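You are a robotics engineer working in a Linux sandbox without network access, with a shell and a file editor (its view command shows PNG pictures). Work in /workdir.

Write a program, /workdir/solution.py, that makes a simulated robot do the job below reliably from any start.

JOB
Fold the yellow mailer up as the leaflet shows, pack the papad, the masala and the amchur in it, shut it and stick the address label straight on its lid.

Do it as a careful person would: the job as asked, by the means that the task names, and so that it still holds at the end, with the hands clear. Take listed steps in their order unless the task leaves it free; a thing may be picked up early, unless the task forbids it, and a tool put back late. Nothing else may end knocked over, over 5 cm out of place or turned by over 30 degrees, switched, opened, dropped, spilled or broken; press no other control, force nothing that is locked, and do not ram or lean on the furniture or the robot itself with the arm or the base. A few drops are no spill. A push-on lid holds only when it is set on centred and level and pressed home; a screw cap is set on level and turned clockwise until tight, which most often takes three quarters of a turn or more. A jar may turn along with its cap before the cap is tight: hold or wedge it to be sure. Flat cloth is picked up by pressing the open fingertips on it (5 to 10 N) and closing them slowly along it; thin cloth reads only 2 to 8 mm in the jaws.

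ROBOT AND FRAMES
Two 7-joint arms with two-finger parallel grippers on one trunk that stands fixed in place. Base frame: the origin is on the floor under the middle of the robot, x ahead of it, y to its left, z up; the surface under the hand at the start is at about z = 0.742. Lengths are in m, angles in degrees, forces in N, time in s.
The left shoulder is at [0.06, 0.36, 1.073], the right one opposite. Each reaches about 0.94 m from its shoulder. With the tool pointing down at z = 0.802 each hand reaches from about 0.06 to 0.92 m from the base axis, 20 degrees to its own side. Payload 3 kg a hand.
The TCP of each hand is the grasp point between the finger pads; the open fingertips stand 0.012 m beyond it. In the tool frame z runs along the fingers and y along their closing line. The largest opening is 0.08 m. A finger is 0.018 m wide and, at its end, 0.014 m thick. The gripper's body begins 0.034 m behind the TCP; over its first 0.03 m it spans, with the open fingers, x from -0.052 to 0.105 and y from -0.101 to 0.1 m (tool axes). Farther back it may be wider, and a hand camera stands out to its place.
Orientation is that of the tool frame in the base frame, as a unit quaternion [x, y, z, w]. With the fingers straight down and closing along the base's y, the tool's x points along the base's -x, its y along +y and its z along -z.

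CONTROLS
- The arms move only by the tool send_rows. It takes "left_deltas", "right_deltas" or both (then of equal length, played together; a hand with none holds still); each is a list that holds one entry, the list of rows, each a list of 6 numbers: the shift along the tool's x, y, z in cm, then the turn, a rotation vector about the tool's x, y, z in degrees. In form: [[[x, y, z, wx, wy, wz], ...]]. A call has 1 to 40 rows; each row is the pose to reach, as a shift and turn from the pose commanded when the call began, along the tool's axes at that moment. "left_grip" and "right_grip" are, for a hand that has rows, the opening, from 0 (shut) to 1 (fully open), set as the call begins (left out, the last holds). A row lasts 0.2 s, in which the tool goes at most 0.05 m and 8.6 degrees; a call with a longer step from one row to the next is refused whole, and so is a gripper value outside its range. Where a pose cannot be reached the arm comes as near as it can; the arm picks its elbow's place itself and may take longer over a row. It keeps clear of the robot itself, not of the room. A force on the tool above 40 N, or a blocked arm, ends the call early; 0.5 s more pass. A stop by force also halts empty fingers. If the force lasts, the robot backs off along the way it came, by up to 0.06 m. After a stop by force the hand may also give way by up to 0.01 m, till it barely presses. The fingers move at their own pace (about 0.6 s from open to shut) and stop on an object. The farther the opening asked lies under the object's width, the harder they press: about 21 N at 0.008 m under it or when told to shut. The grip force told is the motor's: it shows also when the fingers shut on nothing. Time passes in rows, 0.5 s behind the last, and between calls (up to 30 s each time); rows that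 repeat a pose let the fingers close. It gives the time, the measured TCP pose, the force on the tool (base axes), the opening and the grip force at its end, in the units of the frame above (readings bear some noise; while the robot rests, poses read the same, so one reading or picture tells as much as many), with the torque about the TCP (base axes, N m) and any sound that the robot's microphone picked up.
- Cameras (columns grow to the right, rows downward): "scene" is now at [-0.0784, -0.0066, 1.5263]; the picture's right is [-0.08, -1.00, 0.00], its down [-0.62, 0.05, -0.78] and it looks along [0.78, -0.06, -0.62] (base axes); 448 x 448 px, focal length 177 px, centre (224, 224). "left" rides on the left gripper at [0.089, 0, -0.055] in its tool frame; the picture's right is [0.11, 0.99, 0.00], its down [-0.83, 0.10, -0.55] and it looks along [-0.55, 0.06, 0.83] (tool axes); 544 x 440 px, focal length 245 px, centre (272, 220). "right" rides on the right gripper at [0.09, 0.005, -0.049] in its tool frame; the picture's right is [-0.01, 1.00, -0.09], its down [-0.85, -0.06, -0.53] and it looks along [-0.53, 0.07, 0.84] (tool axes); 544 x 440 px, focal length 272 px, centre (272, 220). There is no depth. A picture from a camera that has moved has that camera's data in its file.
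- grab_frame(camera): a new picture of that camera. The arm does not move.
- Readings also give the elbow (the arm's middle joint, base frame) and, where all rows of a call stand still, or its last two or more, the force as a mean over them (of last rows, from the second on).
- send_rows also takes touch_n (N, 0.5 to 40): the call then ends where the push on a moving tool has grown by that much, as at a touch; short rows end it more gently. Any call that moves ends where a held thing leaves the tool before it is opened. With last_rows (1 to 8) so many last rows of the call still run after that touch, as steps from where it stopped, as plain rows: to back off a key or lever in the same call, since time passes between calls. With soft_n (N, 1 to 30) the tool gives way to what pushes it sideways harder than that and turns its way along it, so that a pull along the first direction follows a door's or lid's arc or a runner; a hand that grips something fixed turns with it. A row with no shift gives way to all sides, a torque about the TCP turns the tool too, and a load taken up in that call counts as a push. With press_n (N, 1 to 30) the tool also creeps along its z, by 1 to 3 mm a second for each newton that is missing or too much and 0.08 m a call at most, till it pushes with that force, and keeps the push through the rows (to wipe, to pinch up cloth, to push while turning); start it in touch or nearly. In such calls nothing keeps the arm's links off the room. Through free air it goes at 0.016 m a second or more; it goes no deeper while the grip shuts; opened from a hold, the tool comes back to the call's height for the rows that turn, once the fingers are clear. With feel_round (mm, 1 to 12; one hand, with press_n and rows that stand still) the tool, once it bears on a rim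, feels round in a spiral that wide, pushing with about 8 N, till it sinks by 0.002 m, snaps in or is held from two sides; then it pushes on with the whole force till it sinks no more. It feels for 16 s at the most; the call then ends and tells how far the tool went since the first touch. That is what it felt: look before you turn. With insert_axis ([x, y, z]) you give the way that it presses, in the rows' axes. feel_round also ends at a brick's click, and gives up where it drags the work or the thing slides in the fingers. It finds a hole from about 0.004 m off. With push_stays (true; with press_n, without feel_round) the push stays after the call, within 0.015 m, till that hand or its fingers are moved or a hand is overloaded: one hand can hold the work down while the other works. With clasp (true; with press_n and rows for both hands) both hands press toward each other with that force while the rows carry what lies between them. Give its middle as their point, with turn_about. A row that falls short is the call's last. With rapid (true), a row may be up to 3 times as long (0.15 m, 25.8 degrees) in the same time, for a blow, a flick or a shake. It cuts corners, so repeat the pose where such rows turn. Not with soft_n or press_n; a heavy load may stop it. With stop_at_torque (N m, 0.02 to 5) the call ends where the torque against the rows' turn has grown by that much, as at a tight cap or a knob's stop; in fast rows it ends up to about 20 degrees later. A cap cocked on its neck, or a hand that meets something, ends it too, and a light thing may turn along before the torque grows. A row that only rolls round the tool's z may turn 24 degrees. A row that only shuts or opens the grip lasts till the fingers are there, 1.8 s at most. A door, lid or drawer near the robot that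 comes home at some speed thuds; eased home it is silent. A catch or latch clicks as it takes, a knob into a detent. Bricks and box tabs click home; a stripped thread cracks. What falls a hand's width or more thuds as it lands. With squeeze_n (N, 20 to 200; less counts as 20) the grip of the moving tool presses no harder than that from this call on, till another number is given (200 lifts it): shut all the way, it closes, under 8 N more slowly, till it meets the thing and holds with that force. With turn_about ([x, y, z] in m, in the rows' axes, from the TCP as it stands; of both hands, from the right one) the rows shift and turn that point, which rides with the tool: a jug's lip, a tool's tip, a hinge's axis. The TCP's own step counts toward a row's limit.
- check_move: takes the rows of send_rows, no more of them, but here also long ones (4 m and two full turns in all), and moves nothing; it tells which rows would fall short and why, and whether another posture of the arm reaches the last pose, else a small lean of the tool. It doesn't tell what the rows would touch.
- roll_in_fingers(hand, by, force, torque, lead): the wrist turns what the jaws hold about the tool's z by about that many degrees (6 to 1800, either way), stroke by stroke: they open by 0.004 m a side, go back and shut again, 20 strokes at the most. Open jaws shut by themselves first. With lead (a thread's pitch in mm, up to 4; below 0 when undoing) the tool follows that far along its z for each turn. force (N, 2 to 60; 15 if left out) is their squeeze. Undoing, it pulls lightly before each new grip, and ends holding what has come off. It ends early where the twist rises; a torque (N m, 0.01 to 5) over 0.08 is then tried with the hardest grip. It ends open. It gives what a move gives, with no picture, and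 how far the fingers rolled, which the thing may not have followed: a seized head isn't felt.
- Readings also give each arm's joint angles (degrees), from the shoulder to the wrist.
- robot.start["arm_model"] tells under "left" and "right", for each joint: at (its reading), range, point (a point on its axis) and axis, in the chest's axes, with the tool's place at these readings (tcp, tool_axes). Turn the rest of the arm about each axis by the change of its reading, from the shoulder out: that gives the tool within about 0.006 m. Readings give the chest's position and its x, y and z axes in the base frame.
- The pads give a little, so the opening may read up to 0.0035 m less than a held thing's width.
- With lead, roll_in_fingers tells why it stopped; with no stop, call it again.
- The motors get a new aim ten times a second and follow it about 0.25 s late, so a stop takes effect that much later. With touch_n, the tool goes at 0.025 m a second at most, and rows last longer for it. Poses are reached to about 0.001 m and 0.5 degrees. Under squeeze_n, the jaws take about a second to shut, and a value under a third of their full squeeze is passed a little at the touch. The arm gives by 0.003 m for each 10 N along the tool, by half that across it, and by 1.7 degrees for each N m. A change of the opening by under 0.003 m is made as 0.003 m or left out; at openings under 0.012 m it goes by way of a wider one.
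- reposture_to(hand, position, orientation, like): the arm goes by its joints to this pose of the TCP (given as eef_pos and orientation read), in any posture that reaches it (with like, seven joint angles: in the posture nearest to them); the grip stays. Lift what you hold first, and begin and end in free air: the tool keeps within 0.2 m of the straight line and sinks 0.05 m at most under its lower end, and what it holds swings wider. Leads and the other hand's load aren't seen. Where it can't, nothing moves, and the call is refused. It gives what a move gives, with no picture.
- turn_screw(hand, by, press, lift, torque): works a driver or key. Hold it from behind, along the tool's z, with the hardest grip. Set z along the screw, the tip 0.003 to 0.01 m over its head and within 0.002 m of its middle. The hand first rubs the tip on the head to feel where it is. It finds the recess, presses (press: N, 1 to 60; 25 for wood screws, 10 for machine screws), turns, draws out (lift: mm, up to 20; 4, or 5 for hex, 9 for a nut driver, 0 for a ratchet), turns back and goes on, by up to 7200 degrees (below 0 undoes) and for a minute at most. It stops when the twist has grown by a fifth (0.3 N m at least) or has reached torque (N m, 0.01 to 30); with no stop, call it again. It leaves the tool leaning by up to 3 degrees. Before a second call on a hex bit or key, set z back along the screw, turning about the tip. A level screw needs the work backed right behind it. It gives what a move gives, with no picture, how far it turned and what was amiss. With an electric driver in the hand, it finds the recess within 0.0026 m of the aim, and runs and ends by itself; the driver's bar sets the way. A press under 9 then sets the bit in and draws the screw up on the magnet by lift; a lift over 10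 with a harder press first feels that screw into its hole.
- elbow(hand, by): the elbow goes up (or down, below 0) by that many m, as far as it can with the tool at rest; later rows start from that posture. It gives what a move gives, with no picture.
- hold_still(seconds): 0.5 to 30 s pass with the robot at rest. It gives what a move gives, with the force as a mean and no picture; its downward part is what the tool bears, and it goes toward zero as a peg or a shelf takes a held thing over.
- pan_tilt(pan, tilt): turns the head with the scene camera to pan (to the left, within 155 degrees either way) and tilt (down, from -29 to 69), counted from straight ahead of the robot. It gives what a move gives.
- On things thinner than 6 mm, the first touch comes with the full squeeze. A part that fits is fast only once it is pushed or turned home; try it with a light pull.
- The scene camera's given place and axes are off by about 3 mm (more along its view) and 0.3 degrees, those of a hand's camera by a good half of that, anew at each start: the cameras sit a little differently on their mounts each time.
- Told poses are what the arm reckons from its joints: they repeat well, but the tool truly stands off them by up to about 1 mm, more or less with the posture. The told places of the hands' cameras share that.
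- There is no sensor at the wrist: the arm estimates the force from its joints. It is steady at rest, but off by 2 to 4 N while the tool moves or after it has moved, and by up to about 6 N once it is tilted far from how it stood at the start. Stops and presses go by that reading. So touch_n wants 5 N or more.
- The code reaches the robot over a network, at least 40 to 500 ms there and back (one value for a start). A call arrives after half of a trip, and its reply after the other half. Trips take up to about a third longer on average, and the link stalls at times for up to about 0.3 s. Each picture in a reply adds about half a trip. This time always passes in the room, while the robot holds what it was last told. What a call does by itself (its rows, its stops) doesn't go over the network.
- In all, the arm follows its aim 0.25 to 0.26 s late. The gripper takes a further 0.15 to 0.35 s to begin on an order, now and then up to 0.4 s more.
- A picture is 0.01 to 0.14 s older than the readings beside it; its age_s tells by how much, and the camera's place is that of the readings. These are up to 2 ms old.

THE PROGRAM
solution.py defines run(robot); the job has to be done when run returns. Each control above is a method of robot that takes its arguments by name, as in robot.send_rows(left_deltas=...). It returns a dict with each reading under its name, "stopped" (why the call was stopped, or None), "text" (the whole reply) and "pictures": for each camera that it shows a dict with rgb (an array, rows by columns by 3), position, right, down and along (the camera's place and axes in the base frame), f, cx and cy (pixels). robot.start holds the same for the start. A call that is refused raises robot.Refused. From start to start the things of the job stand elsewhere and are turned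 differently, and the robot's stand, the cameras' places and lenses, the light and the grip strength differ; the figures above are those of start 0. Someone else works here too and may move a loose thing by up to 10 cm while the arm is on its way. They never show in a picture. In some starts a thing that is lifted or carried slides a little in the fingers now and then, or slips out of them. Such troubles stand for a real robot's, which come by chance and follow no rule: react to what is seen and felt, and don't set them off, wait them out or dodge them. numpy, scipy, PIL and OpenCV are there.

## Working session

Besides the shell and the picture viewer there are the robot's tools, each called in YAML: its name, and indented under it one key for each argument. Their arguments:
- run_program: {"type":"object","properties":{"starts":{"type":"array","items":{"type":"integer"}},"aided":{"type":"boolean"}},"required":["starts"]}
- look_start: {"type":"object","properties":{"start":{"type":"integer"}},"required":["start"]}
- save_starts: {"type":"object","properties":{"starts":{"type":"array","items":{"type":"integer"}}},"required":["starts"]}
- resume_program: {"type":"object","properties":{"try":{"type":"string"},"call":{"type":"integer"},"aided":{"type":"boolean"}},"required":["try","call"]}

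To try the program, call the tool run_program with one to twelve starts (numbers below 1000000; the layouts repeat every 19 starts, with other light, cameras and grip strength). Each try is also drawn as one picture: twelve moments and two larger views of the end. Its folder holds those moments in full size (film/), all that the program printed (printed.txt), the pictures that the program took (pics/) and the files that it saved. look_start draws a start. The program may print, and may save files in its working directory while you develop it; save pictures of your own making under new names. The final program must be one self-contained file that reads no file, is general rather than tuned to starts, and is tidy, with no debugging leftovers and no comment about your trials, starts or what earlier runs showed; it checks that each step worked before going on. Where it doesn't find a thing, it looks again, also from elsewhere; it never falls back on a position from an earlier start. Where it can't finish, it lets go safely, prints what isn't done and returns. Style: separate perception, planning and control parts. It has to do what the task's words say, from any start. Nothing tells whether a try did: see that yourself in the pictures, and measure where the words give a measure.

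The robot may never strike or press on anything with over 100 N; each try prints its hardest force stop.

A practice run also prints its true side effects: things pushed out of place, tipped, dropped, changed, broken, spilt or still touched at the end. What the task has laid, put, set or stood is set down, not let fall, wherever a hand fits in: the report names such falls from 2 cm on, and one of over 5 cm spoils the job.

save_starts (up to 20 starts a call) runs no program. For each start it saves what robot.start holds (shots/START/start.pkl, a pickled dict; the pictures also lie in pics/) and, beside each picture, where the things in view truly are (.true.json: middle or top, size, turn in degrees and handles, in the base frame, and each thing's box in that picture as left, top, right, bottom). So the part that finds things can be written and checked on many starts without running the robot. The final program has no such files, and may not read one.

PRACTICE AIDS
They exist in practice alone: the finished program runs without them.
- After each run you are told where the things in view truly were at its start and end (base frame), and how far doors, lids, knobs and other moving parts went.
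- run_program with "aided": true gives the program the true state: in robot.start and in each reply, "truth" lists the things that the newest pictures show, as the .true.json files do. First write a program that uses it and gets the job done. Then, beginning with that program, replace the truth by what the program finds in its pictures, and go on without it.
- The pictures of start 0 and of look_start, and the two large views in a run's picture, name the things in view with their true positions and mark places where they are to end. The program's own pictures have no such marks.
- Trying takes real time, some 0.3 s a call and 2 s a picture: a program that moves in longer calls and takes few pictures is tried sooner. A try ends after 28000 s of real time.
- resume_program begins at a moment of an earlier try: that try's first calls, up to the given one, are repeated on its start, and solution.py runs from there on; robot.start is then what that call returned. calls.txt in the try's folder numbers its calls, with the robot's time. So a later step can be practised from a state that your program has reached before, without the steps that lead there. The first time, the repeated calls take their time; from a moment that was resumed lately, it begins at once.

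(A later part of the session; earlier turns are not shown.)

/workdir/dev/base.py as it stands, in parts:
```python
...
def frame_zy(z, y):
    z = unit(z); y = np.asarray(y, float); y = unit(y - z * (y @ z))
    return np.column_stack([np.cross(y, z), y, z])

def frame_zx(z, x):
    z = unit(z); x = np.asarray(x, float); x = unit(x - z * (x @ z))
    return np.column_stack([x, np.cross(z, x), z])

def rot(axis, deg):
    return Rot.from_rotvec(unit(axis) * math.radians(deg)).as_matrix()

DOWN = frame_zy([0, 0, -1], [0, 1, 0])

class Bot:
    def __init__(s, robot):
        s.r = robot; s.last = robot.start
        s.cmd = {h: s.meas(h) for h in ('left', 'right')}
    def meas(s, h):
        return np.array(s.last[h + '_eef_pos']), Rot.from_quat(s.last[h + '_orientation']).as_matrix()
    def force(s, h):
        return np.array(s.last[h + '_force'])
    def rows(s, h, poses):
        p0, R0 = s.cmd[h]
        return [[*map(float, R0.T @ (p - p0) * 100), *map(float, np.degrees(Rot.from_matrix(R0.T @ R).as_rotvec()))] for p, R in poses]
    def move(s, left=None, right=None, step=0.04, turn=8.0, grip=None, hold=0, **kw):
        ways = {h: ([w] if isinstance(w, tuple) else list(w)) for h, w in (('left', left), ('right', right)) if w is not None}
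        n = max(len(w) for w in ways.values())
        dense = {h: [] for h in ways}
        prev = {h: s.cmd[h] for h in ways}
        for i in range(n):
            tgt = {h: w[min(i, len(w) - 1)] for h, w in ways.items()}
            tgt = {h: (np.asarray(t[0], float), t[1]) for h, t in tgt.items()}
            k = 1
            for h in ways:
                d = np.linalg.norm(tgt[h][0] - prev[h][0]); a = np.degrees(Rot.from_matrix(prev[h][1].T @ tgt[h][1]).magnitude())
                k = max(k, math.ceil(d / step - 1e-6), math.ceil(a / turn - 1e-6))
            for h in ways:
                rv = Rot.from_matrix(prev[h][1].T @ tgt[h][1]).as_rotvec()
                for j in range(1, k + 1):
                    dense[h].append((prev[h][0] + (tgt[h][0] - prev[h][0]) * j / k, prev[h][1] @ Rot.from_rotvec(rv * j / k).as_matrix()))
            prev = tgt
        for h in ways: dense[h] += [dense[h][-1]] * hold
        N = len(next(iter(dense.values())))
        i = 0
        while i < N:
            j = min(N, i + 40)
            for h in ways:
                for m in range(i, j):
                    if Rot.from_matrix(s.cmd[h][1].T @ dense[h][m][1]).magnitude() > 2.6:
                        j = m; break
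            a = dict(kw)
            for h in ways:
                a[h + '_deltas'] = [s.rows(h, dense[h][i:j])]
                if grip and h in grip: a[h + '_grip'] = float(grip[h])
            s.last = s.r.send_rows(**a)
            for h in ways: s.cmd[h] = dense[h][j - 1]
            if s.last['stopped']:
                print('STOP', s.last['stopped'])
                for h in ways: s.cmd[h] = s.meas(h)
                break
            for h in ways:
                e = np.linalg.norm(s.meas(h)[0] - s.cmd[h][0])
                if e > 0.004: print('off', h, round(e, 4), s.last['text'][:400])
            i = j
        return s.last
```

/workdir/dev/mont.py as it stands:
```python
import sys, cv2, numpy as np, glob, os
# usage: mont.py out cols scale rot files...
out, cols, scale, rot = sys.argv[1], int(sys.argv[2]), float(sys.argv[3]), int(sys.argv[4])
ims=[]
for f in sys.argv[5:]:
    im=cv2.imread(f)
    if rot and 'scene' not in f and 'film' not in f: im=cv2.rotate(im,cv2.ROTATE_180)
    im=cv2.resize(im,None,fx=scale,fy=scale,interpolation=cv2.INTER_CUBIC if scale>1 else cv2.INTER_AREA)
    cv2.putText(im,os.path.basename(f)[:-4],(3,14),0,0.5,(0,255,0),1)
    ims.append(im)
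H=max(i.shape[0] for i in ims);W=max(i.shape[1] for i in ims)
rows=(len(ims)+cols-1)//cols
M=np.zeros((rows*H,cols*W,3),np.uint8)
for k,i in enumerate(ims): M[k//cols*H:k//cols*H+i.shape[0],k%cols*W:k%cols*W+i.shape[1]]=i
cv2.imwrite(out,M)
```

View /workdir/tmp/a.png

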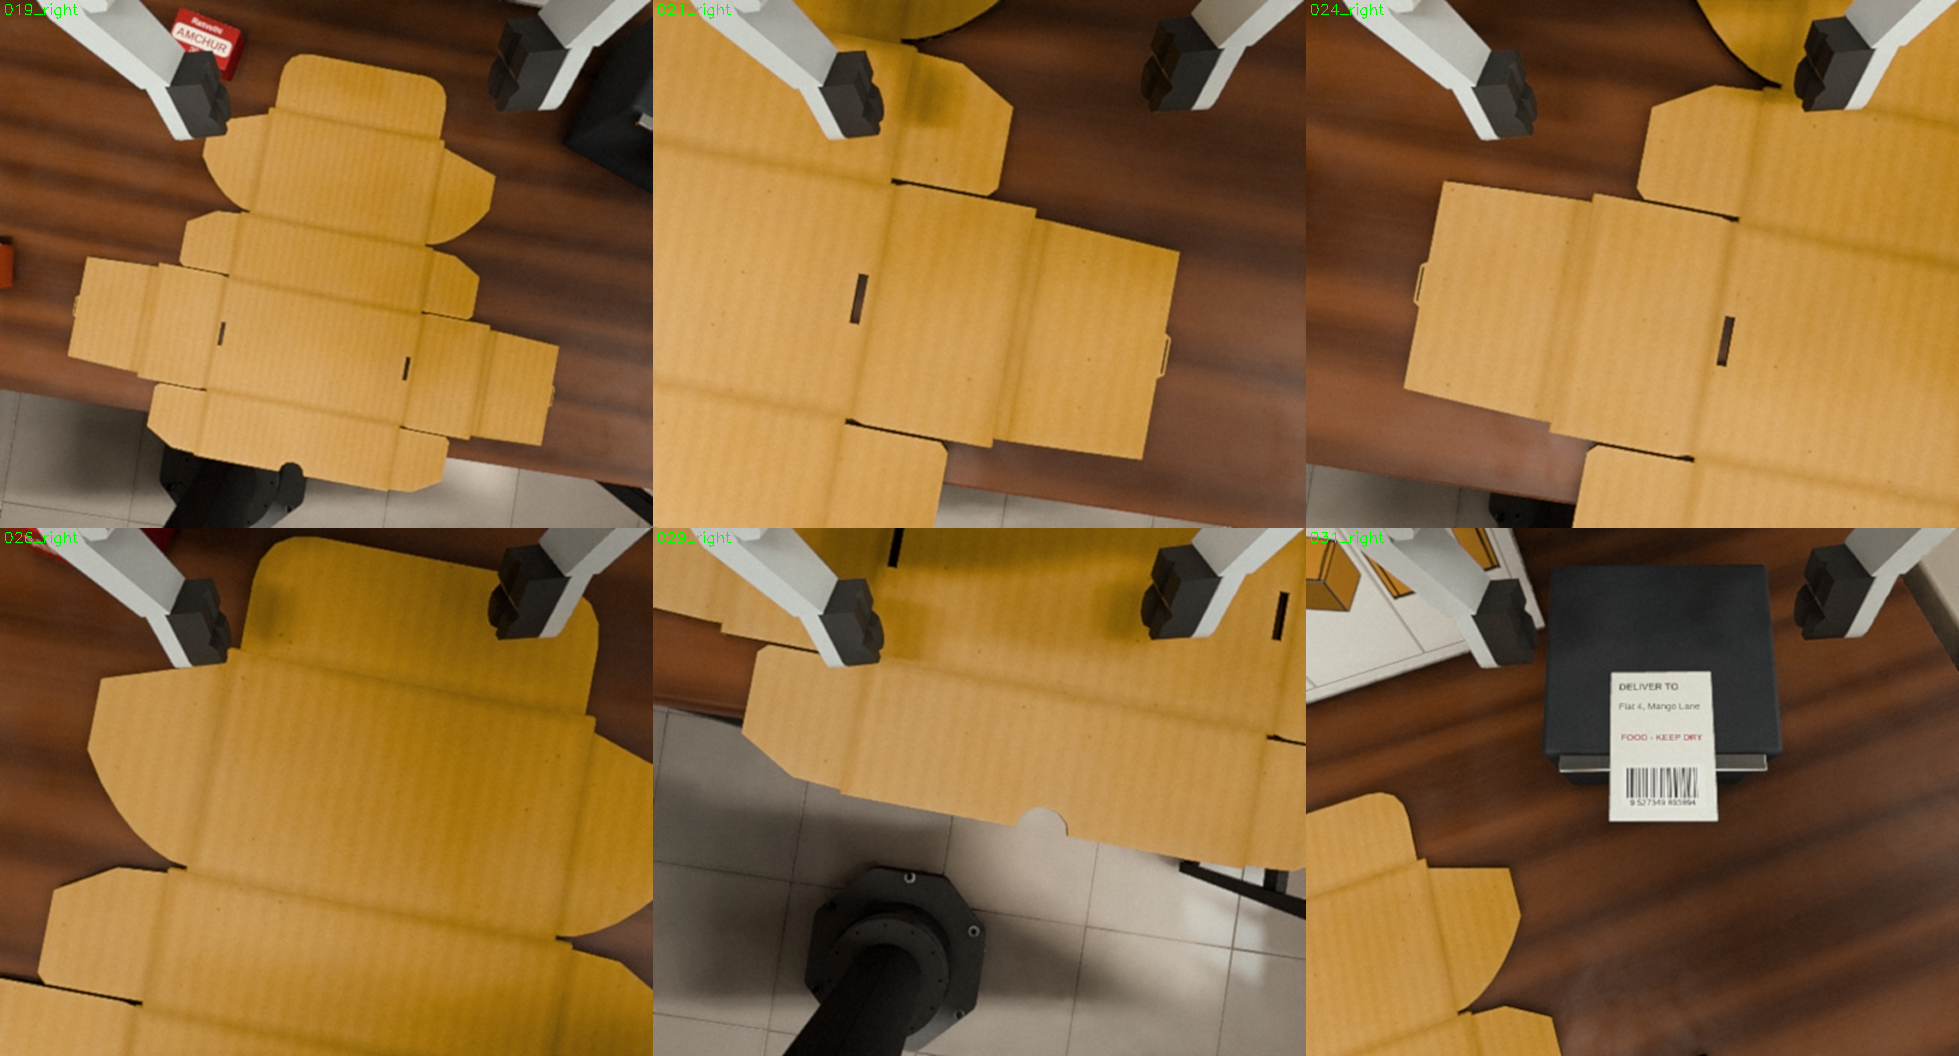

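View /workdir/tmp/b.png

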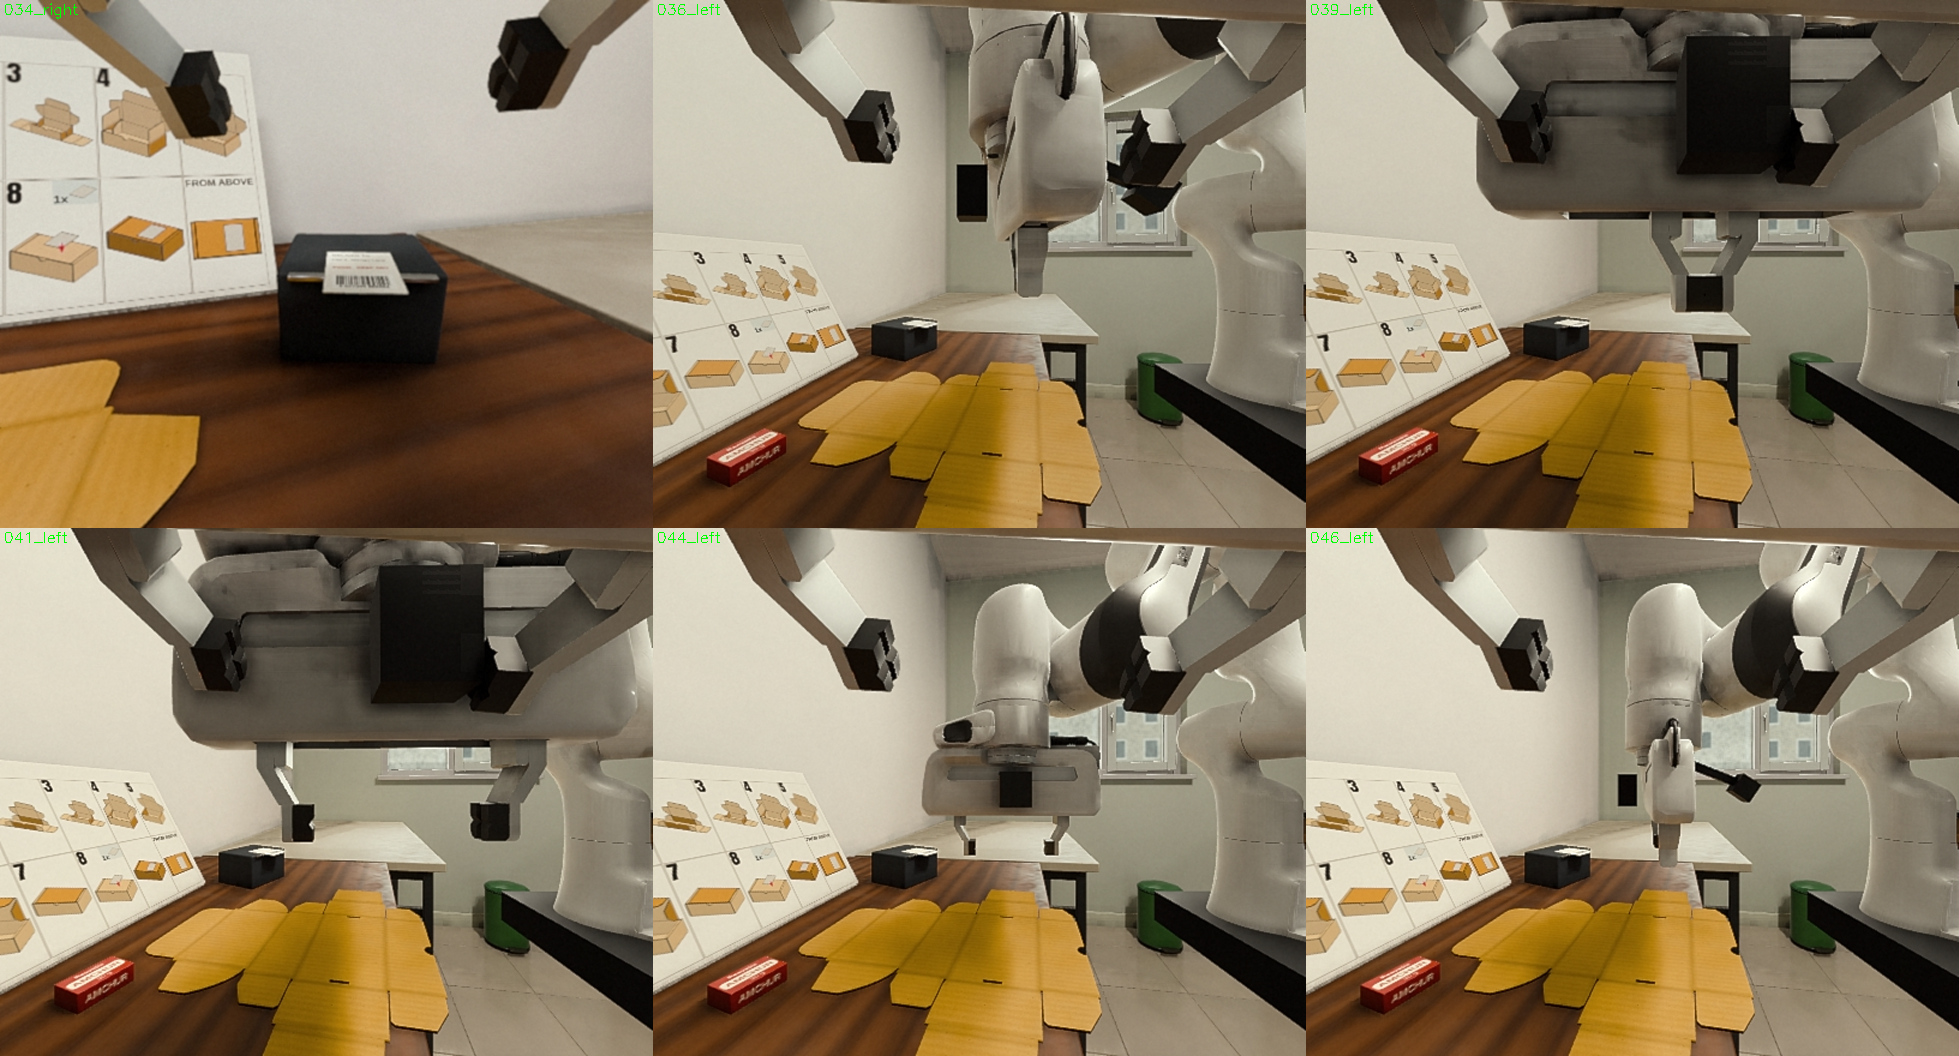

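```bash
cd /workdir && python3 - <<'EOF'
s=open('dev/base.py').read()
s=s.replace("""                print('STOP', s.last['stopped'])""","""                log('STOP', s.last['stopped'])""")
s=s.replace("""                if e > 0.004: print('off', h, round(e, 4), s.last['text'][:400])""","""                if e > 0.008:
                    log('off', h, round(e, 4)); s.cmd[h] = s.meas(h)""")
s=s.replace("""            for h in ways: s.cmd[h] = dense[h][j - 1]
""","""            for h in ways: s.cmd[h] = dense[h][j - 1]
            s.note()
""")
s=s.replace("""        s.cmd = {h: s.meas(h) for h in ('left', 'right')}
""","""        s.cmd = {h: s.meas(h) for h in ('left', 'right')}
        s.T = {}; s.n = -1; s.note()
    def note(s):
        s.n += 1
        s.fresh = set()
        for t in s.last.get('truth', []):
            k = t['name'].replace('yellow mailer ', ''); s.T[k] = t; s.fresh.add(k)
        for k, v in s.last.items():
            if not (k.startswith(('left_', 'right_', 'chest', 'head')) or 'joints allow' in k or k in ('stopped', 'text', 'time', 'truth', 'pictures', 'arm_model')): log('  ##', k, v)
    def box(s):
        m = s.T['yellow mailer']
        s.O = np.array([*m['centre'][:2], m['foot_top_z'][0]]); s.B = rot([0, 0, 1], m['yaw'])
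        s.L, s.W = m['size'][:2]
    def P(s, u, v, z, R, off=(0, 0, 0.012)):
        Rw = s.B @ R
        return s.O + s.B @ np.array([u, v, z]) - Rw @ np.array(off), Rw
    def st(s, tag='', hands='lr', parts=None):
        o = f'[{s.n}] {tag}'
        for h in ('left', 'right'):
            if h[0] in hands:
                p, R = s.meas(h)
                o += f' {h[0]}:' + ','.join(f'{x*1000:.1f}' for x in s.B.T @ (p + R[:, 2] * 0.012 - s.O)) + ' F' + ','.join(f'{x:.1f}' for x in s.B.T @ s.force(h)) + f" w{s.last[h+'_gripper_width']*1000:.0f}"
        m = s.T['yellow mailer']
        o += ' M' + ','.join(f'{x*1000:.0f}' for x in s.B.T @ (np.array(m['centre']) - s.O)) + f" y{m['yaw']:.0f} t{m.get('tilt')} |"
        for k, t in sorted(s.T.items()):
            if 'now' in t and abs(t['now']) > 0.5:
                o += ' ' + ''.join(w[0] for w in k.split()) + ('=' if k in s.fresh else '~') + f"{t['now']:.0f}"
        log(o)
    def pic(s, c):
        r = s.r.grab_frame(camera=c)
        keep = s.last; s.last = dict(keep, truth=r.get('truth', [])); s.note(); s.last = keep
        return r['pictures'][c]
""")
s=s.replace("class Bot:","""def log(*a):
    with open('log.txt', 'a') as f: print(*a, file=f)

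def tool(xdir, lean=(0, 0)):
    # tool pointing down with its x along xdir (deg in box frame), body leaning toward azimuth lean[0] by lean[1]
    R = frame_zx([0, 0, -1], [math.cos(math.radians(xdir)), math.sin(math.radians(xdir)), 0])
    a = math.radians(lean[0])
    return rot([-math.sin(a), math.cos(a), 0], lean[1]) @ R

class Bot:""")
open('dev/base.py','w').write(s)
EOF
cat > dev/e2.py <<'EOF'
def run(robot):
    b = Bot(robot); b.box(); P=b.P
    RL = tool(180,(180,15)); RR = tool(0)
    b.move(left=P(-0.06,0,0.1,RL), right=P(0.25,0.025,0.1,RR), grip={'left':0,'right':0}); b.st('above')
    b.move(left=P(-0.06,0,0.012,RL), right=P(0.25,0.025,0.012,RR)); b.st('near')
    r=b.move(right=P(0.25,0.025,-0.01,RR), step=0.002, touch_n=5); b.st('touch'); log(r['text'])
    b.move(right=b.cmd['right'],hold=2); b.st('rest')
    p,R=b.cmd['right']
    for i in range(4):
        b.move(right=(p+[0,0,0.0005*(i+1)],R),hold=1); b.st('up')
    r=b.move(left=P(-0.06,0,-0.01,RL), step=0.002, touch_n=5); b.st('touchL')
    r=b.move(left=b.cmd['left'],hold=6,press_n=15,push_stays=True); b.st('pressL'); log(r['text'])
    z=0.0005
    b.move(right=P(0.245,0.025,z,RR)); b.st('')
    b.move(right=P(0.225,0.025,z,RR),step=0.001,touch_n=5); b.st('edge')
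    p,R=b.cmd['right']
    for i in range(1,9):
        h=0.003*i
        b.move(right=(p+b.B@[-(0.061-math.sqrt(0.061**2-h*h))-0.0005,0,h],R),step=0.002); b.st('lift')
    b.pic('left'); b.pic('right')
EOF
cat dev/base.py dev/e2.py > solution.py; pip list 2>/dev/null | head -40
```

```text
(no output)
```

run_program:
  starts: [0]
  aided: true

```text
start 0: the program ran to its end; ended at 28 s after 22 calls; force stops 1, the hardest at 40 N; side effects: parcel is still touched; picture: runs/005_start0/film.png
truly, at the start (base frame, m): yellow mailer middle [0.52, -0.26, 0.744], turned -100.0 degrees; papad middle [0.598, 0.066, 0.751], turned 90.0 degrees; yellow mailer inside top [0.524, -0.261, 0.745], turned -100.0 degrees; masala middle [0.574, 0.168, 0.752], turned -62.0 degrees; amchur middle [0.802, -0.16, 0.753], turned -111.0 degrees; address label middle [0.692, -0.547, 0.818], turned -119.0 degrees; yellow mailer right back ear middle [0.58, -0.388, 0.744], turned to 0.0 degrees (shut 90.0, open 0.0); yellow mailer right outer wall middle [0.497, -0.384, 0.744], turned to -0.0 degrees (shut 90.0, open 0.0); yellow mailer right wall top middle [0.491, -0.419, 0.744], turned to -0.0 degrees (shut 90.0, open 0.0); yellow mailer right inner wall middle [0.485, -0.452, 0.744], turned to -0.0 degrees (shut 90.0, open 0.0); yellow mailer back wall middle [0.603, -0.276, 0.744], turned to -0.0 degrees (shut 90.0, open 0.0); yellow mailer right lid wing middle [0.665, -0.395, 0.744], turned to 0.0 degrees (shut 90.0, open 0.0); yellow mailer right front ear middle [0.418, -0.358, 0.744], turned to -0.0 degrees (shut 90.0, open 0.0); yellow mailer lid middle [0.683, -0.291, 0.744], turned to -0.0 degrees (shut 90.0, open 0.0); yellow mailer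 front wall middle [0.438, -0.245, 0.744], turned to -0.0 degrees (shut 90.0, open 0.0); yellow mailer left inner wall middle [0.555, -0.069, 0.744], turned to -0.0 degrees (shut 90.0, open 0.0)
truly, at the end (base frame, m): yellow mailer middle [0.521, -0.262, 0.744], turned -100.0 degrees; papad middle [0.598, 0.066, 0.751], turned 90.0 degrees; yellow mailer inside top [0.525, -0.263, 0.745], turned -100.0 degrees; masala middle [0.574, 0.168, 0.752], turned -62.0 degrees; yellow mailer right inner wall middle [0.486, -0.454, 0.746], turned to 0.5 degrees (shut 90.0, open 0.0); yellow mailer left outer wall middle [0.544, -0.138, 0.744], turned to 0.0 degrees (shut 90.0, open 0.0); yellow mailer right wall top middle [0.492, -0.42, 0.745], turned to 0.7 degrees (shut 90.0, open 0.0); yellow mailer left front ear middle [0.461, -0.135, 0.744], turned to 0.0 degrees (shut 90.0, open 0.0); yellow mailer left back ear middle [0.623, -0.165, 0.744], turned to 0.0 degrees (shut 90.0, open 0.0); yellow mailer left wall top middle [0.55, -0.104, 0.744], turned to -0.0 degrees (shut 90.0, open 0.0); yellow mailer front wall middle [0.439, -0.247, 0.744], turned to 0.0 degrees (shut 90.0, open 0.0); yellow mailer back wall middle [0.604, -0.278, 0.744], turned to 0.0 degrees (shut 90.0, open 0.0); yellow mailer right outer wall middle [0.498, -0.386, 0.744], turned to 0.6 degrees (shut 90.0, open 0.0); yellow mailer left inner wall middle [0.556, -0.071, 0.744], turned to -0.0 degrees (shut 90.0, open 0.0); yellow mailer right back ear middle [0.582, -0.389, 0.744], turned to 0.0 degrees (shut 90.0, open 0.0); yellow mailer right front ear middle [0.419, -0.36, 0.744], turned to 0.0 degrees (shut 90.0, open 0.0)
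truly, parts that move: yellow mailer right back ear turns from 90 (shut) to 0 (open) degrees: 0 at the start, 0 to 0 on the way, 0 at the end; yellow mailer right outer wall turns from 90 (shut) to 0 (open) degrees: -0 at the start, -0 to 1.8 on the way, 0.6 at the end; yellow mailer right wall top turns from 90 (shut) to 0 (open) degrees: -0 at the start, -0 to 0.7 on the way, 0.7 at the end; yellow mailer right inner wall turns from 90 (shut) to 0 (open) degrees: -0 at the start, -0 to 0.5 on the way, 0.5 at the end; yellow mailer back wall turns from 90 (shut) to 0 (open) degrees: -0 at the start, -0 to -0 on the way, 0 at the end; yellow mailer right lid wing turns from 90 (shut) to 0 (open) degrees: 0 at the start, 0 to 0 on the way, 0 at the end; yellow mailer right front ear turns from 90 (shut) to 0 (open) degrees: -0 at the start, -0 to -0 on the way, 0 at the end; yellow mailer lid turns from 90 (shut) to 0 (open) degrees: -0 at the start, -0 to -0 on the way, -0 at the end
```

```bash
cd /workdir && R=$(ls -d runs/* | tail -1); cat $R/log.txt | grep -v -e joint -e elbow -e chest -e orient -e head; python3 dev/mont.py tmp/a.png 2 1.2 1 $(ls $R/pics/*.png | grep -v 000_)
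```

```text
[1] above l:-60.3,0.3,100.8 F1.6,0.3,1.7 w0 r:249.5,25.2,100.6 F0.7,1.0,-0.2 w0 M0,0,2 y-100 t0 |
[2] near l:-60.0,-0.1,13.3 F0.5,-1.2,1.0 w0 r:249.5,25.0,11.8 F-1.2,0.8,1.2 w0 M0,0,2 y-100 t0 |
  ## stops so far 1, the hardest at 40 N
  ## stopped in row 8 (right hand) the force on the tool passed its limit at 40 N (the readings are from after the stop); the commanded pose is now the measured one
STOP stopped in row 8 (right hand): the force on the tool passed its limit at 40 N (the readings are from after the stop); the commanded pose is now the measured one
[3] touch l:-60.5,0.2,12.1 F0.8,-0.9,1.1 w0 r:250.0,25.7,0.9 F-0.6,-0.7,0.4 w0 M0,0,2 y-100 t0 |
time: 6.7
left_eef_pos: [0.5312, -0.1974, 0.7657]
left_force: [-1.0, -0.6, 1.1]
left_ft_torque: [0.14, -0.16, 0.09]
left_gripper_width: 0.0
left_finger_force: 15.5
right_eef_pos: [0.5019, -0.5107, 0.7549]
right_force: [-0.6, 0.7, 0.4]
right_ft_torque: [-0.01, -0.03, 0.08]
right_gripper_width: 0.0
right_finger_force: 0.1
stops so far: 1, the hardest at 40 N
stopped in row 8 (right hand): the force on the tool passed its limit at 40 N (the readings are from after the stop); the commanded pose is now the measured one
  ## stops so far 1, the hardest at 40 N
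[4] rest l:-60.5,0.2,12.1 F0.6,-0.8,1.0 w0 r:250.0,25.9,0.7 F-0.5,-0.7,0.2 w0 M0,0,2 y-100 t0 |
  ## stops so far 1, the hardest at 40 N
[5] up l:-60.5,0.2,12.1 F0.7,-0.7,1.1 w0 r:250.0,25.9,0.7 F-0.6,-0.7,0.2 w0 M0,0,2 y-100 t0 |
  ## stops so far 1, the hardest at 40 N
[6] up l:-60.4,0.2,12.1 F0.6,-0.7,1.1 w0 r:250.1,25.9,1.8 F-0.8,-0.6,-0.4 w0 M0,0,2 y-100 t0 |
  ## stops so far 1, the hardest at 40 N
[7] up l:-60.4,0.2,12.1 F0.6,-0.7,1.1 w0 r:250.1,25.9,1.7 F-0.8,-0.6,-0.2 w0 M0,0,2 y-100 t0 |
  ## stops so far 1, the hardest at 40 N
[8] up l:-60.4,0.2,12.1 F0.7,-0.8,1.0 w0 r:250.1,25.7,2.9 F-0.6,-0.7,-0.8 w0 M0,0,2 y-100 t0 |
  ## stops so far 1, the hardest at 40 N
  ## stopped in row 6 (left hand) the force on the tool changed by as much as was asked; the commanded pose now lies on the row's line, as far along as the tool got
STOP stopped in row 6 (left hand): the force on the tool changed by as much as was asked; the commanded pose now lies on the row's line, as far along as the tool got
[9] touchL l:-60.0,0.4,6.3 F1.1,-0.2,0.8 w0 r:250.2,25.7,2.9 F-0.7,-0.6,-0.6 w0 M1,0,2 y-100 t0 |
  ## stops so far 1, the hardest at 40 N
[10] pressL l:-58.7,1.5,6.0 F-4.2,-3.5,14.5 w0 r:250.2,25.6,3.1 F-0.7,-0.7,-0.7 w0 M2,1,2 y-100 t0 |
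time: 15.5
left_eef_pos: [0.5322, -0.1994, 0.7596]
left_force: [-2.7, 4.7, 14.5]
left_mean force: [-2.71, 4.24, 13.25]
left_still pressing with: 15
left_ft_torque: [0.2, -0.04, 0.13]
left_gripper_width: 0.0
left_finger_force: 15.9
right_eef_pos: [0.5017, -0.5108, 0.7571]
right_force: [-0.6, 0.8, -0.7]
right_mean force: [-0.61, 0.75, -0.67]
right_ft_torque: [-0.02, -0.1, -0.1]
right_gripper_width: 0.0
right_finger_force: 0.1
stops so far: 1, the hardest at 40 N
  ## stops so far 1, the hardest at 40 N
[11]  l:-58.7,1.5,6.0 F-3.9,-3.4,14.2 w0 r:245.5,24.6,0.9 F-0.3,-0.4,-0.7 w0 M2,1,2 y-100 t0 |
  ## stops so far 1, the hardest at 40 N
  ## stopped in row 13 (right hand) the force on the tool changed by as much as was asked; the commanded pose now lies on the row's line, as far along as the tool got
STOP stopped in row 13 (right hand): the force on the tool changed by as much as was asked; the commanded pose now lies on the row's line, as far along as the tool got
[12] edge l:-58.6,1.6,6.0 F-3.9,-3.3,14.3 w0 r:235.5,24.4,1.6 F1.2,0.2,-0.6 w0 M2,1,2 y-100 t0 |
  ## stops so far 1, the hardest at 40 N
[13] lift l:-58.6,1.6,6.0 F-3.8,-3.3,14.7 w0 r:235.5,25.3,4.1 F2.5,0.2,-1.1 w0 M2,1,2 y-100 t0 | row=1
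  ## stops so far 1, the hardest at 40 N
[14] lift l:-58.6,1.7,6.0 F-3.9,-3.4,14.2 w0 r:235.4,25.2,6.7 F2.3,1.0,-1.4 w0 M2,1,2 y-100 t0 | row=2 rwt=1
  ## stops so far 1, the hardest at 40 N
[15] lift l:-58.6,1.7,6.0 F-3.9,-3.2,14.4 w0 r:234.4,24.8,8.8 F0.4,-0.6,-1.1 w0 M2,1,2 y-100 t0 | row=1 rwt=1
  ## stops so far 1, the hardest at 40 N
[16] lift l:-58.5,1.7,6.0 F-3.7,-3.1,14.3 w0 r:234.2,24.8,12.4 F-0.1,-0.7,-1.5 w0 M2,1,2 y-100 t0 | row=1 rwt=1
  ## stops so far 1, the hardest at 40 N
[17] lift l:-58.5,1.7,6.0 F-3.6,-3.1,14.2 w0 r:233.0,25.2,15.3 F-0.0,-0.4,-0.8 w0 M2,1,2 y-100 t0 | row=1 rwt=1
  ## stops so far 1, the hardest at 40 N
[18] lift l:-58.5,1.7,6.0 F-3.6,-3.1,14.4 w0 r:232.8,24.7,18.3 F-0.2,-0.5,-1.6 w0 M2,1,2 y-100 t0 | row=1 rwt=1
  ## stops so far 1, the hardest at 40 N
[19] lift l:-58.5,1.7,6.0 F-3.0,-2.2,13.4 w0 r:231.1,25.2,21.6 F0.7,-0.1,-0.8 w0 M2,1,2 y-100 t0 | row=1 rwt=1
  ## stops so far 1, the hardest at 40 N
[20] lift l:-58.5,1.7,6.0 F-3.2,-2.7,13.8 w0 r:229.9,24.6,24.4 F0.5,0.8,-0.9 w0 M2,1,2 y-100 t0 | row=1 rwt=1
  ## stops so far 1, the hardest at 40 N
  ## stops so far 1, the hardest at 40 N
```

```bash
cd /workdir && python3 - <<'EOF'
s=open('dev/base.py').read()
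s=s.replace("k.startswith(('left_', 'right_', 'chest', 'head'))","k.startswith(('left_', 'right_', 'chest', 'head', 'stop'))")
s=s.replace("log('STOP', s.last['stopped'])","log('STOP', s.last['stopped'][8:90])")
open('dev/base.py','w').write(s)
EOF
cat > dev/e2.py <<'EOF'
def run(robot):
    b = Bot(robot); b.box(); P=b.P
    RL = tool(180,(180,0)); RR = tool(0)
    b.move(left=P(-0.075,0,0.1,tool(180)), right=P(0.25,0.025,0.1,RR), grip={'left':0.6,'right':0}); b.st('above')
    b.move(left=P(-0.075,0,0.006,RL), right=P(0.25,0.025,0.004,RR)); b.st('near')
    r=b.move(left=b.cmd['left'],hold=6,press_n=20,push_stays=True); b.st('pressL')
    z=0.0008
    b.move(right=P(0.238,0.025,z,RR),step=0.003); b.st('')
    b.move(right=P(0.225,0.025,z,RR),step=0.0007,touch_n=8); b.st('edge')
    p,R=b.cmd['right']
    for j in range(3):
        b.move(right=[(p+b.B@[-(0.05-math.sqrt(0.05**2-h*h))-0.001,0,h],R) for h in np.linspace(0.001,0.012,6)+0.012*j]); b.st('lift')
    b.pic('left')
    b.move(right=P(0.25,0.025,0.06,RR)); b.st('off')
    # front wall from under the table edge
    b.move(right=P(0.2,-0.1,0.12,tool(0)))
    RF=tool(90,(-90,45))
    b.move(right=P(0.06,-0.16,0.08,RF)); b.st('')
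    b.move(right=P(0.06,-0.14,-0.02,RF)); b.st('')
    b.move(right=P(0.06,-0.112,-0.02,RF)); b.st('')
    def arc(a,r=0.045,d=0.0075):
        a=math.radians(a); return P(0.06,-0.0525-r*math.cos(a)-d*math.sin(a),0.0015+r*math.sin(a)-d*math.cos(a),RF)
    prev=0
    for A in (20,45,70,90,105,120,135):
        b.move(right=[arc(a) for a in np.arange(max(0,prev-50),A+1,5)]); b.st(f'fold{A}','r')
        b.move(right=[arc(a) for a in np.arange(A,max(0,A-50)-1,-5)]); b.st(f'back','r')
        prev=A
    b.last=robot.hold_still(seconds=10); b.note(); b.st('wait')
    b.pic('left'); b.pic('right')
EOF
cat dev/base.py dev/e2.py > solution.py
cat > dev/last.sh <<'EOF'
#!/bin/bash
cd /workdir; R=$(ls -d runs/* | tail -1); echo $R; cat $R/log.txt; F=$(ls $R/pics/*.png | grep -v 000_); [ -n "$F" ] && python3 dev/mont.py tmp/a.png ${1:-3} ${2:-1} 1 $F
EOF
chmod +x dev/last.sh
```

```text
(no output)
```

run_program:
  starts: [0]
  aided: true

```text
start 0: the program ran to its end; ended at 75 s after 31 calls; force stops 0; side effects: parcel is still touched; picture: runs/006_start0/film.png
truly, at the start (base frame, m): yellow mailer middle [0.52, -0.26, 0.744], turned -100.0 degrees; papad middle [0.598, 0.066, 0.751], turned 90.0 degrees; yellow mailer inside top [0.524, -0.261, 0.745], turned -100.0 degrees; masala middle [0.574, 0.168, 0.752], turned -62.0 degrees; amchur middle [0.802, -0.16, 0.753], turned -111.0 degrees; address label middle [0.692, -0.547, 0.818], turned -119.0 degrees; yellow mailer right back ear middle [0.58, -0.388, 0.744], turned to 0.0 degrees (shut 90.0, open 0.0); yellow mailer right outer wall middle [0.497, -0.384, 0.744], turned to -0.0 degrees (shut 90.0, open 0.0); yellow mailer right wall top middle [0.491, -0.419, 0.744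], turned to -0.0 degrees (shut 90.0, open 0.0); yellow mailer right inner wall middle [0.485, -0.452, 0.744], turned to -0.0 degrees (shut 90.0, open 0.0); yellow mailer back wall middle [0.603, -0.276, 0.744], turned to -0.0 degrees (shut 90.0, open 0.0); yellow mailer right lid wing middle [0.665, -0.395, 0.744], turned to 0.0 degrees (shut 90.0, open 0.0); yellow mailer right front ear middle [0.418, -0.358, 0.744], turned to -0.0 degrees (shut 90.0, open 0.0); yellow mailer lid middle [0.683, -0.291, 0.744], turned to -0.0 degrees (shut 90.0, open 0.0); yellow mailer front wall middle [0.438, -0.245, 0.744], turned to -0.0 degrees (shut 90.0, open 0.0); yellow mailer left inner wall middle [0.555, -0.069, 0.744], turned to -0.0 degrees (shut 90.0, open 0.0)
truly, at the end (base frame, m): yellow mailer middle [0.551, -0.258, 0.744], turned -86.0 degrees; papad middle [0.598, 0.066, 0.751], turned 90.0 degrees; yellow mailer inside top [0.555, -0.257, 0.745], turned -86.0 degrees; masala middle [0.574, 0.168, 0.752], turned -62.0 degrees; address label middle [0.692, -0.547, 0.818], turned -119.0 degrees; yellow mailer left outer wall middle [0.541, -0.132, 0.744], turned to 0.7 degrees (shut 90.0, open 0.0); yellow mailer front wall middle [0.471, -0.264, 0.757], turned to 24.9 degrees (shut 90.0, open 0.0); yellow mailer left front ear middle [0.463, -0.15, 0.757], turned to 0.1 degrees (shut 90.0, open 0.0); yellow mailer left wall top middle [0.539, -0.097, 0.745], turned to 0.2 degrees (shut 90.0, open 0.0); yellow mailer right front ear middle [0.481, -0.378, 0.757], turned to -0.0 degrees (shut 90.0, open 0.0); yellow mailer left back ear middle [0.624, -0.137, 0.745], turned to 1.4 degrees (shut 90.0, open 0.0); yellow mailer back wall middle [0.635, -0.251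, 0.744], turned to 0.0 degrees (shut 90.0, open 0.0); yellow mailer left inner wall middle [0.536, -0.064, 0.745], turned to 0.0 degrees (shut 90.0, open 0.0); yellow mailer right outer wall middle [0.561, -0.383, 0.744], turned to -0.0 degrees (shut 90.0, open 0.0); yellow mailer right wall top middle [0.564, -0.418, 0.744], turned to 0.1 degrees (shut 90.0, open 0.0); yellow mailer lid middle [0.717, -0.245, 0.744], turned to -0.1 degrees (shut 90.0, open 0.0)
truly, parts that move: yellow mailer right back ear turns from 90 (shut) to 0 (open) degrees: 0 at the start, 0 to 0 on the way, 0 at the end; yellow mailer right outer wall turns from 90 (shut) to 0 (open) degrees: -0 at the start, -0 to 0.8 on the way, -0 at the end; yellow mailer right wall top turns from 90 (shut) to 0 (open) degrees: -0 at the start, -0 to 0.3 on the way, 0.1 at the end; yellow mailer right inner wall turns from 90 (shut) to 0 (open) degrees: -0 at the start, -0 to 0.2 on the way, 0.2 at the end; yellow mailer back wall turns from 90 (shut) to 0 (open) degrees: -0 at the start, -0 to 0.1 on the way, 0 at the end; yellow mailer right lid wing turns from 90 (shut) to 0 (open) degrees: 0 at the start, 0 to 0 on the way, 0 at the end; yellow mailer right front ear turns from 90 (shut) to 0 (open) degrees: -0 at the start, -0 to -0 on the way, -0 at the end; yellow mailer lid turns from 90 (shut) to 0 (open) degrees: -0 at the start, -0.1 to -0 on the way, -0.1 at the end
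```

```bash
/workdir/dev/last.sh 2
```

```text
runs/006_start0
[1] above l:-75.0,-0.0,99.9 F1.0,-0.3,1.2 w48 r:249.9,25.5,100.3 F1.4,1.6,-0.4 w0 M0,0,2 y-100 t0 |
[2] near l:-75.0,0.2,6.3 F-0.4,-1.0,0.7 w48 r:250.0,24.6,4.4 F-0.2,0.8,1.1 w0 M0,0,2 y-100 t0 |
[3] pressL l:-74.7,1.7,3.9 F-5.4,-5.9,20.5 w49 r:249.6,24.4,4.2 F-0.5,0.9,0.7 w0 M1,0,2 y-100 t0 |
[4]  l:-74.7,1.8,3.9 F-5.2,-6.0,20.6 w49 r:237.4,24.5,1.2 F0.6,0.9,-0.3 w0 M1,0,2 y-100 t0 |
STOP in row 10 (right hand): the force on the tool changed by as much as was asked; the
[5] edge l:-74.7,1.9,3.9 F-5.4,-5.7,20.5 w49 r:234.6,24.7,1.7 F1.7,0.3,-0.3 w0 M1,0,2 y-100 t0 |
[6] lift l:-74.6,1.9,3.9 F-5.1,-5.5,20.6 w49 r:231.8,24.6,13.7 F-1.0,0.3,0.0 w0 M1,1,2 y-100 t0 | row=1
[7] lift l:-74.6,1.9,3.9 F-4.7,-5.0,19.7 w49 r:227.4,24.5,25.1 F-1.3,0.6,-0.9 w0 M1,1,2 y-100 t0 | row=1
[8] lift l:-74.6,1.9,3.9 F-4.8,-5.2,20.2 w49 r:218.1,24.5,37.1 F-0.3,0.2,-0.3 w0 M1,1,2 y-100 t0 | row=1
[10] off l:-74.6,2.0,3.9 F-5.1,-2.5,19.0 w49 r:250.2,24.6,58.9 F-0.2,-0.2,-0.2 w0 M1,1,2 y-100 t0 | row=1
[12]  l:-74.5,2.0,3.9 F-4.9,-4.1,21.1 w49 r:60.8,-159.7,79.3 F2.3,-0.5,0.9 w0 M1,1,2 y-100 t0 | row~1
[13]  l:-74.5,2.0,3.9 F-4.5,-3.1,19.8 w49 r:60.6,-140.2,-20.5 F0.2,0.5,0.6 w0 M1,1,2 y-100 t0 | row=1
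[14]  l:-74.4,2.1,3.9 F-4.7,-2.8,19.9 w49 r:60.0,-112.4,-20.2 F-0.0,-1.0,-0.5 w0 M1,1,2 y-100 t0 | row=1
[15] fold20 r:60.9,-98.9,8.4 F1.2,-1.6,-3.0 w0 M-0,6,3 y-98 t1 | fw=21 lbe=1 low=1
[16] back r:60.5,-99.5,-6.3 F2.2,-4.9,0.3 w0 M-0,7,2 y-98 t0 | fw=10 lbe=1 low=1
[17] fold45 r:60.7,-90.7,26.9 F2.4,-3.2,-2.8 w0 M-0,7,3 y-97 t1 | fw=39 lbe=1 low=1
[18] back r:60.2,-97.6,-6.5 F0.3,0.2,2.3 w0 M-0,7,2 y-98 t0 | fw=16 lbe=1 low=1
[19] fold70 r:61.2,-78.6,39.5 F1.5,-7.3,-4.1 w0 M0,11,6 y-96 t3 | fw=49 lbe=2 low=3
[20] back r:60.5,-97.6,9.7 F0.4,-0.2,1.1 w0 M-1,9,2 y-96 t0 | fw=23 lbe=1 low=1
[21] fold90 r:62.0,-67.0,43.6 F6.0,-13.1,-4.0 w0 M-2,20,7 y-92 t3 | fw=50 lbe=3 low=3
[22] back r:60.2,-92.4,24.5 F0.6,-0.3,1.2 w0 M-2,17,2 y-93 t0 | fw=29 lbe=1 low=1
[23] fold105 r:62.7,-53.8,45.9 F6.7,-11.6,-0.2 w0 M-9,32,5 y-85 t2 | fw=50 lbe=2 low=2
[24] back r:60.4,-85.0,34.1 F-0.2,0.6,1.7 w0 M-9,31,2 y-85 t0 | fw=25 lbe=1 llw=1 low=1
[25] fold120 r:60.1,-37.4,44.0 F0.8,-0.3,1.1 w0 M-8,30,2 y-86 t0 | fw=25 lbe=1 llw~1 low=1
[26] back r:60.8,-76.0,40.4 F0.4,0.4,0.5 w0 M-8,30,2 y-86 t0 | fw=25 lbe=1 llw=1 low=1
[27] fold135 r:60.3,-25.9,38.4 F-1.4,-0.1,2.0 w0 M-8,30,2 y-86 t0 | fw=25 lbe=1 llw~1 low=1
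[28] back r:59.8,-64.9,45.6 F0.8,0.5,0.5 w0 M-8,30,2 y-86 t0 | fw=25 lbe=1 llw~1 low=1
[29] wait l:-75.2,4.4,3.8 F-3.3,3.1,20.6 w47 r:59.9,-64.8,45.7 F1.0,0.6,0.7 w0 M-7,30,2 y-86 t0 | fw=25 lbe=1 llw~1 low=1
```

```bash
cd /workdir && cat > dev/e2.py <<'EOF'
import pickle
def cam_pose(h, start, pos, along, up):
    pic = start['pictures'][h]
    p = np.array(start[h+'_eef_pos']); R = Rot.from_quat(start[h+'_orientation']).as_matrix()
    C = np.column_stack([pic['right'], pic['down'], pic['along']])
    Ct = R.T @ C; ct = R.T @ (pic['position'] - p)
    Cw = frame_zy(along, -np.asarray(up, float))
    Rw = Rot.from_matrix(Cw @ Ct.T).as_matrix()
    return np.asarray(pos) - Rw @ ct, Rw

def run(robot):
    b = Bot(robot); b.box(); P=b.P; S=[]
    def shot():
        S.append((b.pic('left'), b.meas('right')))
    b.move(right=(np.array([0.55,-0.1,0.95]),DOWN), left=cam_pose('left',robot.start,[0.53,0.16,0.99],[0,-1,0.45],[0,0,-1]), grip={'right':0}); shot()
    b.move(right=(np.array([0.53,0.02,1.0]),DOWN), left=cam_pose('left',robot.start,[0.53,0.12,0.99],[0,-1,-0.05],[0,0,-1])); shot()
    b.move(right=(np.array([0.53,-0.1,0.95]),DOWN)); 
    b.move(right=(np.array([0.53,-0.1,0.95]),rot([0,0,1],-90)@DOWN),left=cam_pose('left',robot.start,[0.53,0.16,0.99],[0,-1,0.45],[0,0,-1]),grip={'right':0.3}); shot()
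    pickle.dump(S,open('S.pkl','wb'))
    RL = tool(180); RR = tool(90,(0,4))
    b.move(left=P(-0.075,0,0.15,RL), right=P(0.25,0.025,0.15,RR), grip={'left':0.8,'right':1}); b.st('above')
    b.move(left=P(-0.075,0,0.006,RL)); b.st('near')
    r=b.move(left=b.cmd['left'],hold=6,press_n=25,push_stays=True); b.st('pressL')
    for name,RR,off,g in (('pad',tool(90,(0,3)),(0,-0.04,0.012),1),('back',tool(90,(0,2)),(0,0.014,0.012),0),('side',tool(180,(0,3)),(0.009,0,0.012),0)):
        b.move(right=P(0.235,0.025,0.07,RR,off),grip={'right':g})
        b.move(right=P(0.235,0.025,0.005,RR,off))
        b.move(right=b.cmd['right'],hold=6,press_n=3); b.st(name+' table','r')
        b.cmd['right']=(b.meas('right')[0],b.cmd['right'][1])
        p,R=b.cmd['right']
        b.move(right=(p+b.B@[-0.02,0,0.0002],R),step=0.0007,touch_n=9); b.st('edge','r')
        p,R=b.cmd['right']
        b.move(right=(p+b.B@[-0.001,0,0],R),hold=1); b.st('push','r')
        for j in range(3):
            b.move(right=[(p+b.B@[-(0.05-math.sqrt(0.05**2-h*h))-0.001,0,h],R) for h in np.linspace(0.002,0.01,5)+0.01*j]); b.st('lift','r')
        b.move(right=P(0.24,0.025,0.04,RR,off)); b.st('off','r')
        b.move(right=[P(0.24,0.025,0.07,RR,off),P(0.2,0.025,0.07,RR,off),P(0.2,0.025,0.01,RR,off)]); 
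        b.move(right=P(0.2,0.025,0.005,RR,off),step=0.001); b.move(right=P(0.2,0.025,0.07,RR,off)); b.st('flat','r')
EOF
cat dev/base.py dev/e2.py > solution.py
```

```text
(no output)
```

run_program:
  starts: [0]
  aided: true

```text
start 0: the program ran to its end; ended at 87 s after 48 calls; force stops 2, the hardest at 61 N; side effects: parcel is still touched; picture: runs/007_start0/film.png
truly, at the start (base frame, m): yellow mailer middle [0.52, -0.26, 0.744], turned -100.0 degrees; papad middle [0.598, 0.066, 0.751], turned 90.0 degrees; yellow mailer inside top [0.524, -0.261, 0.745], turned -100.0 degrees; masala middle [0.574, 0.168, 0.752], turned -62.0 degrees; amchur middle [0.802, -0.16, 0.753], turned -111.0 degrees; address label middle [0.692, -0.547, 0.818], turned -119.0 degrees; yellow mailer right back ear middle [0.58, -0.388, 0.744], turned to 0.0 degrees (shut 90.0, open 0.0); yellow mailer right outer wall middle [0.497, -0.384, 0.744], turned to -0.0 degrees (shut 90.0, open 0.0); yellow mailer right wall top middle [0.491, -0.419, 0.744], turned to -0.0 degrees (shut 90.0, open 0.0); yellow mailer right inner wall middle [0.485, -0.452, 0.744], turned to -0.0 degrees (shut 90.0, open 0.0); yellow mailer back wall middle [0.603, -0.276, 0.744], turned to -0.0 degrees (shut 90.0, open 0.0); yellow mailer right lid wing middle [0.665, -0.395, 0.744], turned to 0.0 degrees (shut 90.0, open 0.0); yellow mailer right front ear middle [0.418, -0.358, 0.744], turned to -0.0 degrees (shut 90.0, open 0.0); yellow mailer lid middle [0.683, -0.291, 0.744], turned to -0.0 degrees (shut 90.0, open 0.0); yellow mailer front wall middle [0.438, -0.245, 0.744], turned to -0.0 degrees (shut 90.0, open 0.0); yellow mailer left inner wall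 middle [0.555, -0.069, 0.744], turned to -0.0 degrees (shut 90.0, open 0.0)
truly, at the end (base frame, m): papad middle [0.598, 0.066, 0.751], turned 90.0 degrees; address label middle [0.692, -0.547, 0.818], turned -119.0 degrees; yellow mailer right inner wall middle [0.489, -0.441, 0.744], turned to -0.0 degrees (shut 90.0, open 0.0); yellow mailer left front ear middle [0.465, -0.123, 0.744], turned to 0.0 degrees (shut 90.0, open 0.0); yellow mailer right wall top middle [0.496, -0.408, 0.744], turned to -0.0 degrees (shut 90.0, open 0.0); yellow mailer front wall middle [0.443, -0.235, 0.744], turned to 0.0 degrees (shut 90.0, open 0.0); yellow mailer right outer wall middle [0.502, -0.374, 0.744], turned to 0.0 degrees (shut 90.0, open 0.0); yellow mailer left inner wall middle [0.56, -0.059, 0.744], turned to -0.0 degrees (shut 90.0, open 0.0); yellow mailer right back ear middle [0.585, -0.377, 0.744], turned to 0.0 degrees (shut 90.0, open 0.0); yellow mailer right front ear middle [0.423, -0.347, 0.744], turned to 0.0 degrees (shut 90.0, open 0.0); yellow mailer right lid wing middle [0.669, -0.385, 0.744], turned to 0.0 degrees (shut 90.0, open 0.0); label feeder middle [0.732, -0.569, 0.78], turned -119.0 degrees
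truly, parts that move: yellow mailer right back ear turns from 90 (shut) to 0 (open) degrees: 0 at the start, 0 to 0 on the way, 0 at the end; yellow mailer right outer wall turns from 90 (shut) to 0 (open) degrees: -0 at the start, -0 to 0.3 on the way, 0 at the end; yellow mailer right wall top turns from 90 (shut) to 0 (open) degrees: -0 at the start, -0 to -0 on the way, -0 at the end; yellow mailer right inner wall turns from 90 (shut) to 0 (open) degrees: -0 at the start, -0 to -0 on the way, -0 at the end; yellow mailer back wall turns from 90 (shut) to 0 (open) degrees: -0 at the start, -0 to -0 on the way, -0 at the end; yellow mailer right lid wing turns from 90 (shut) to 0 (open) degrees: 0 at the start, 0 to 0 on the way, 0 at the end; yellow mailer right front ear turns from 90 (shut) to 0 (open) degrees: -0 at the start, -0 to -0 on the way, 0 at the end; yellow mailer lid turns from 90 (shut) to 0 (open) degrees: -0 at the start, -0 to -0 on the way, -0 at the end
```

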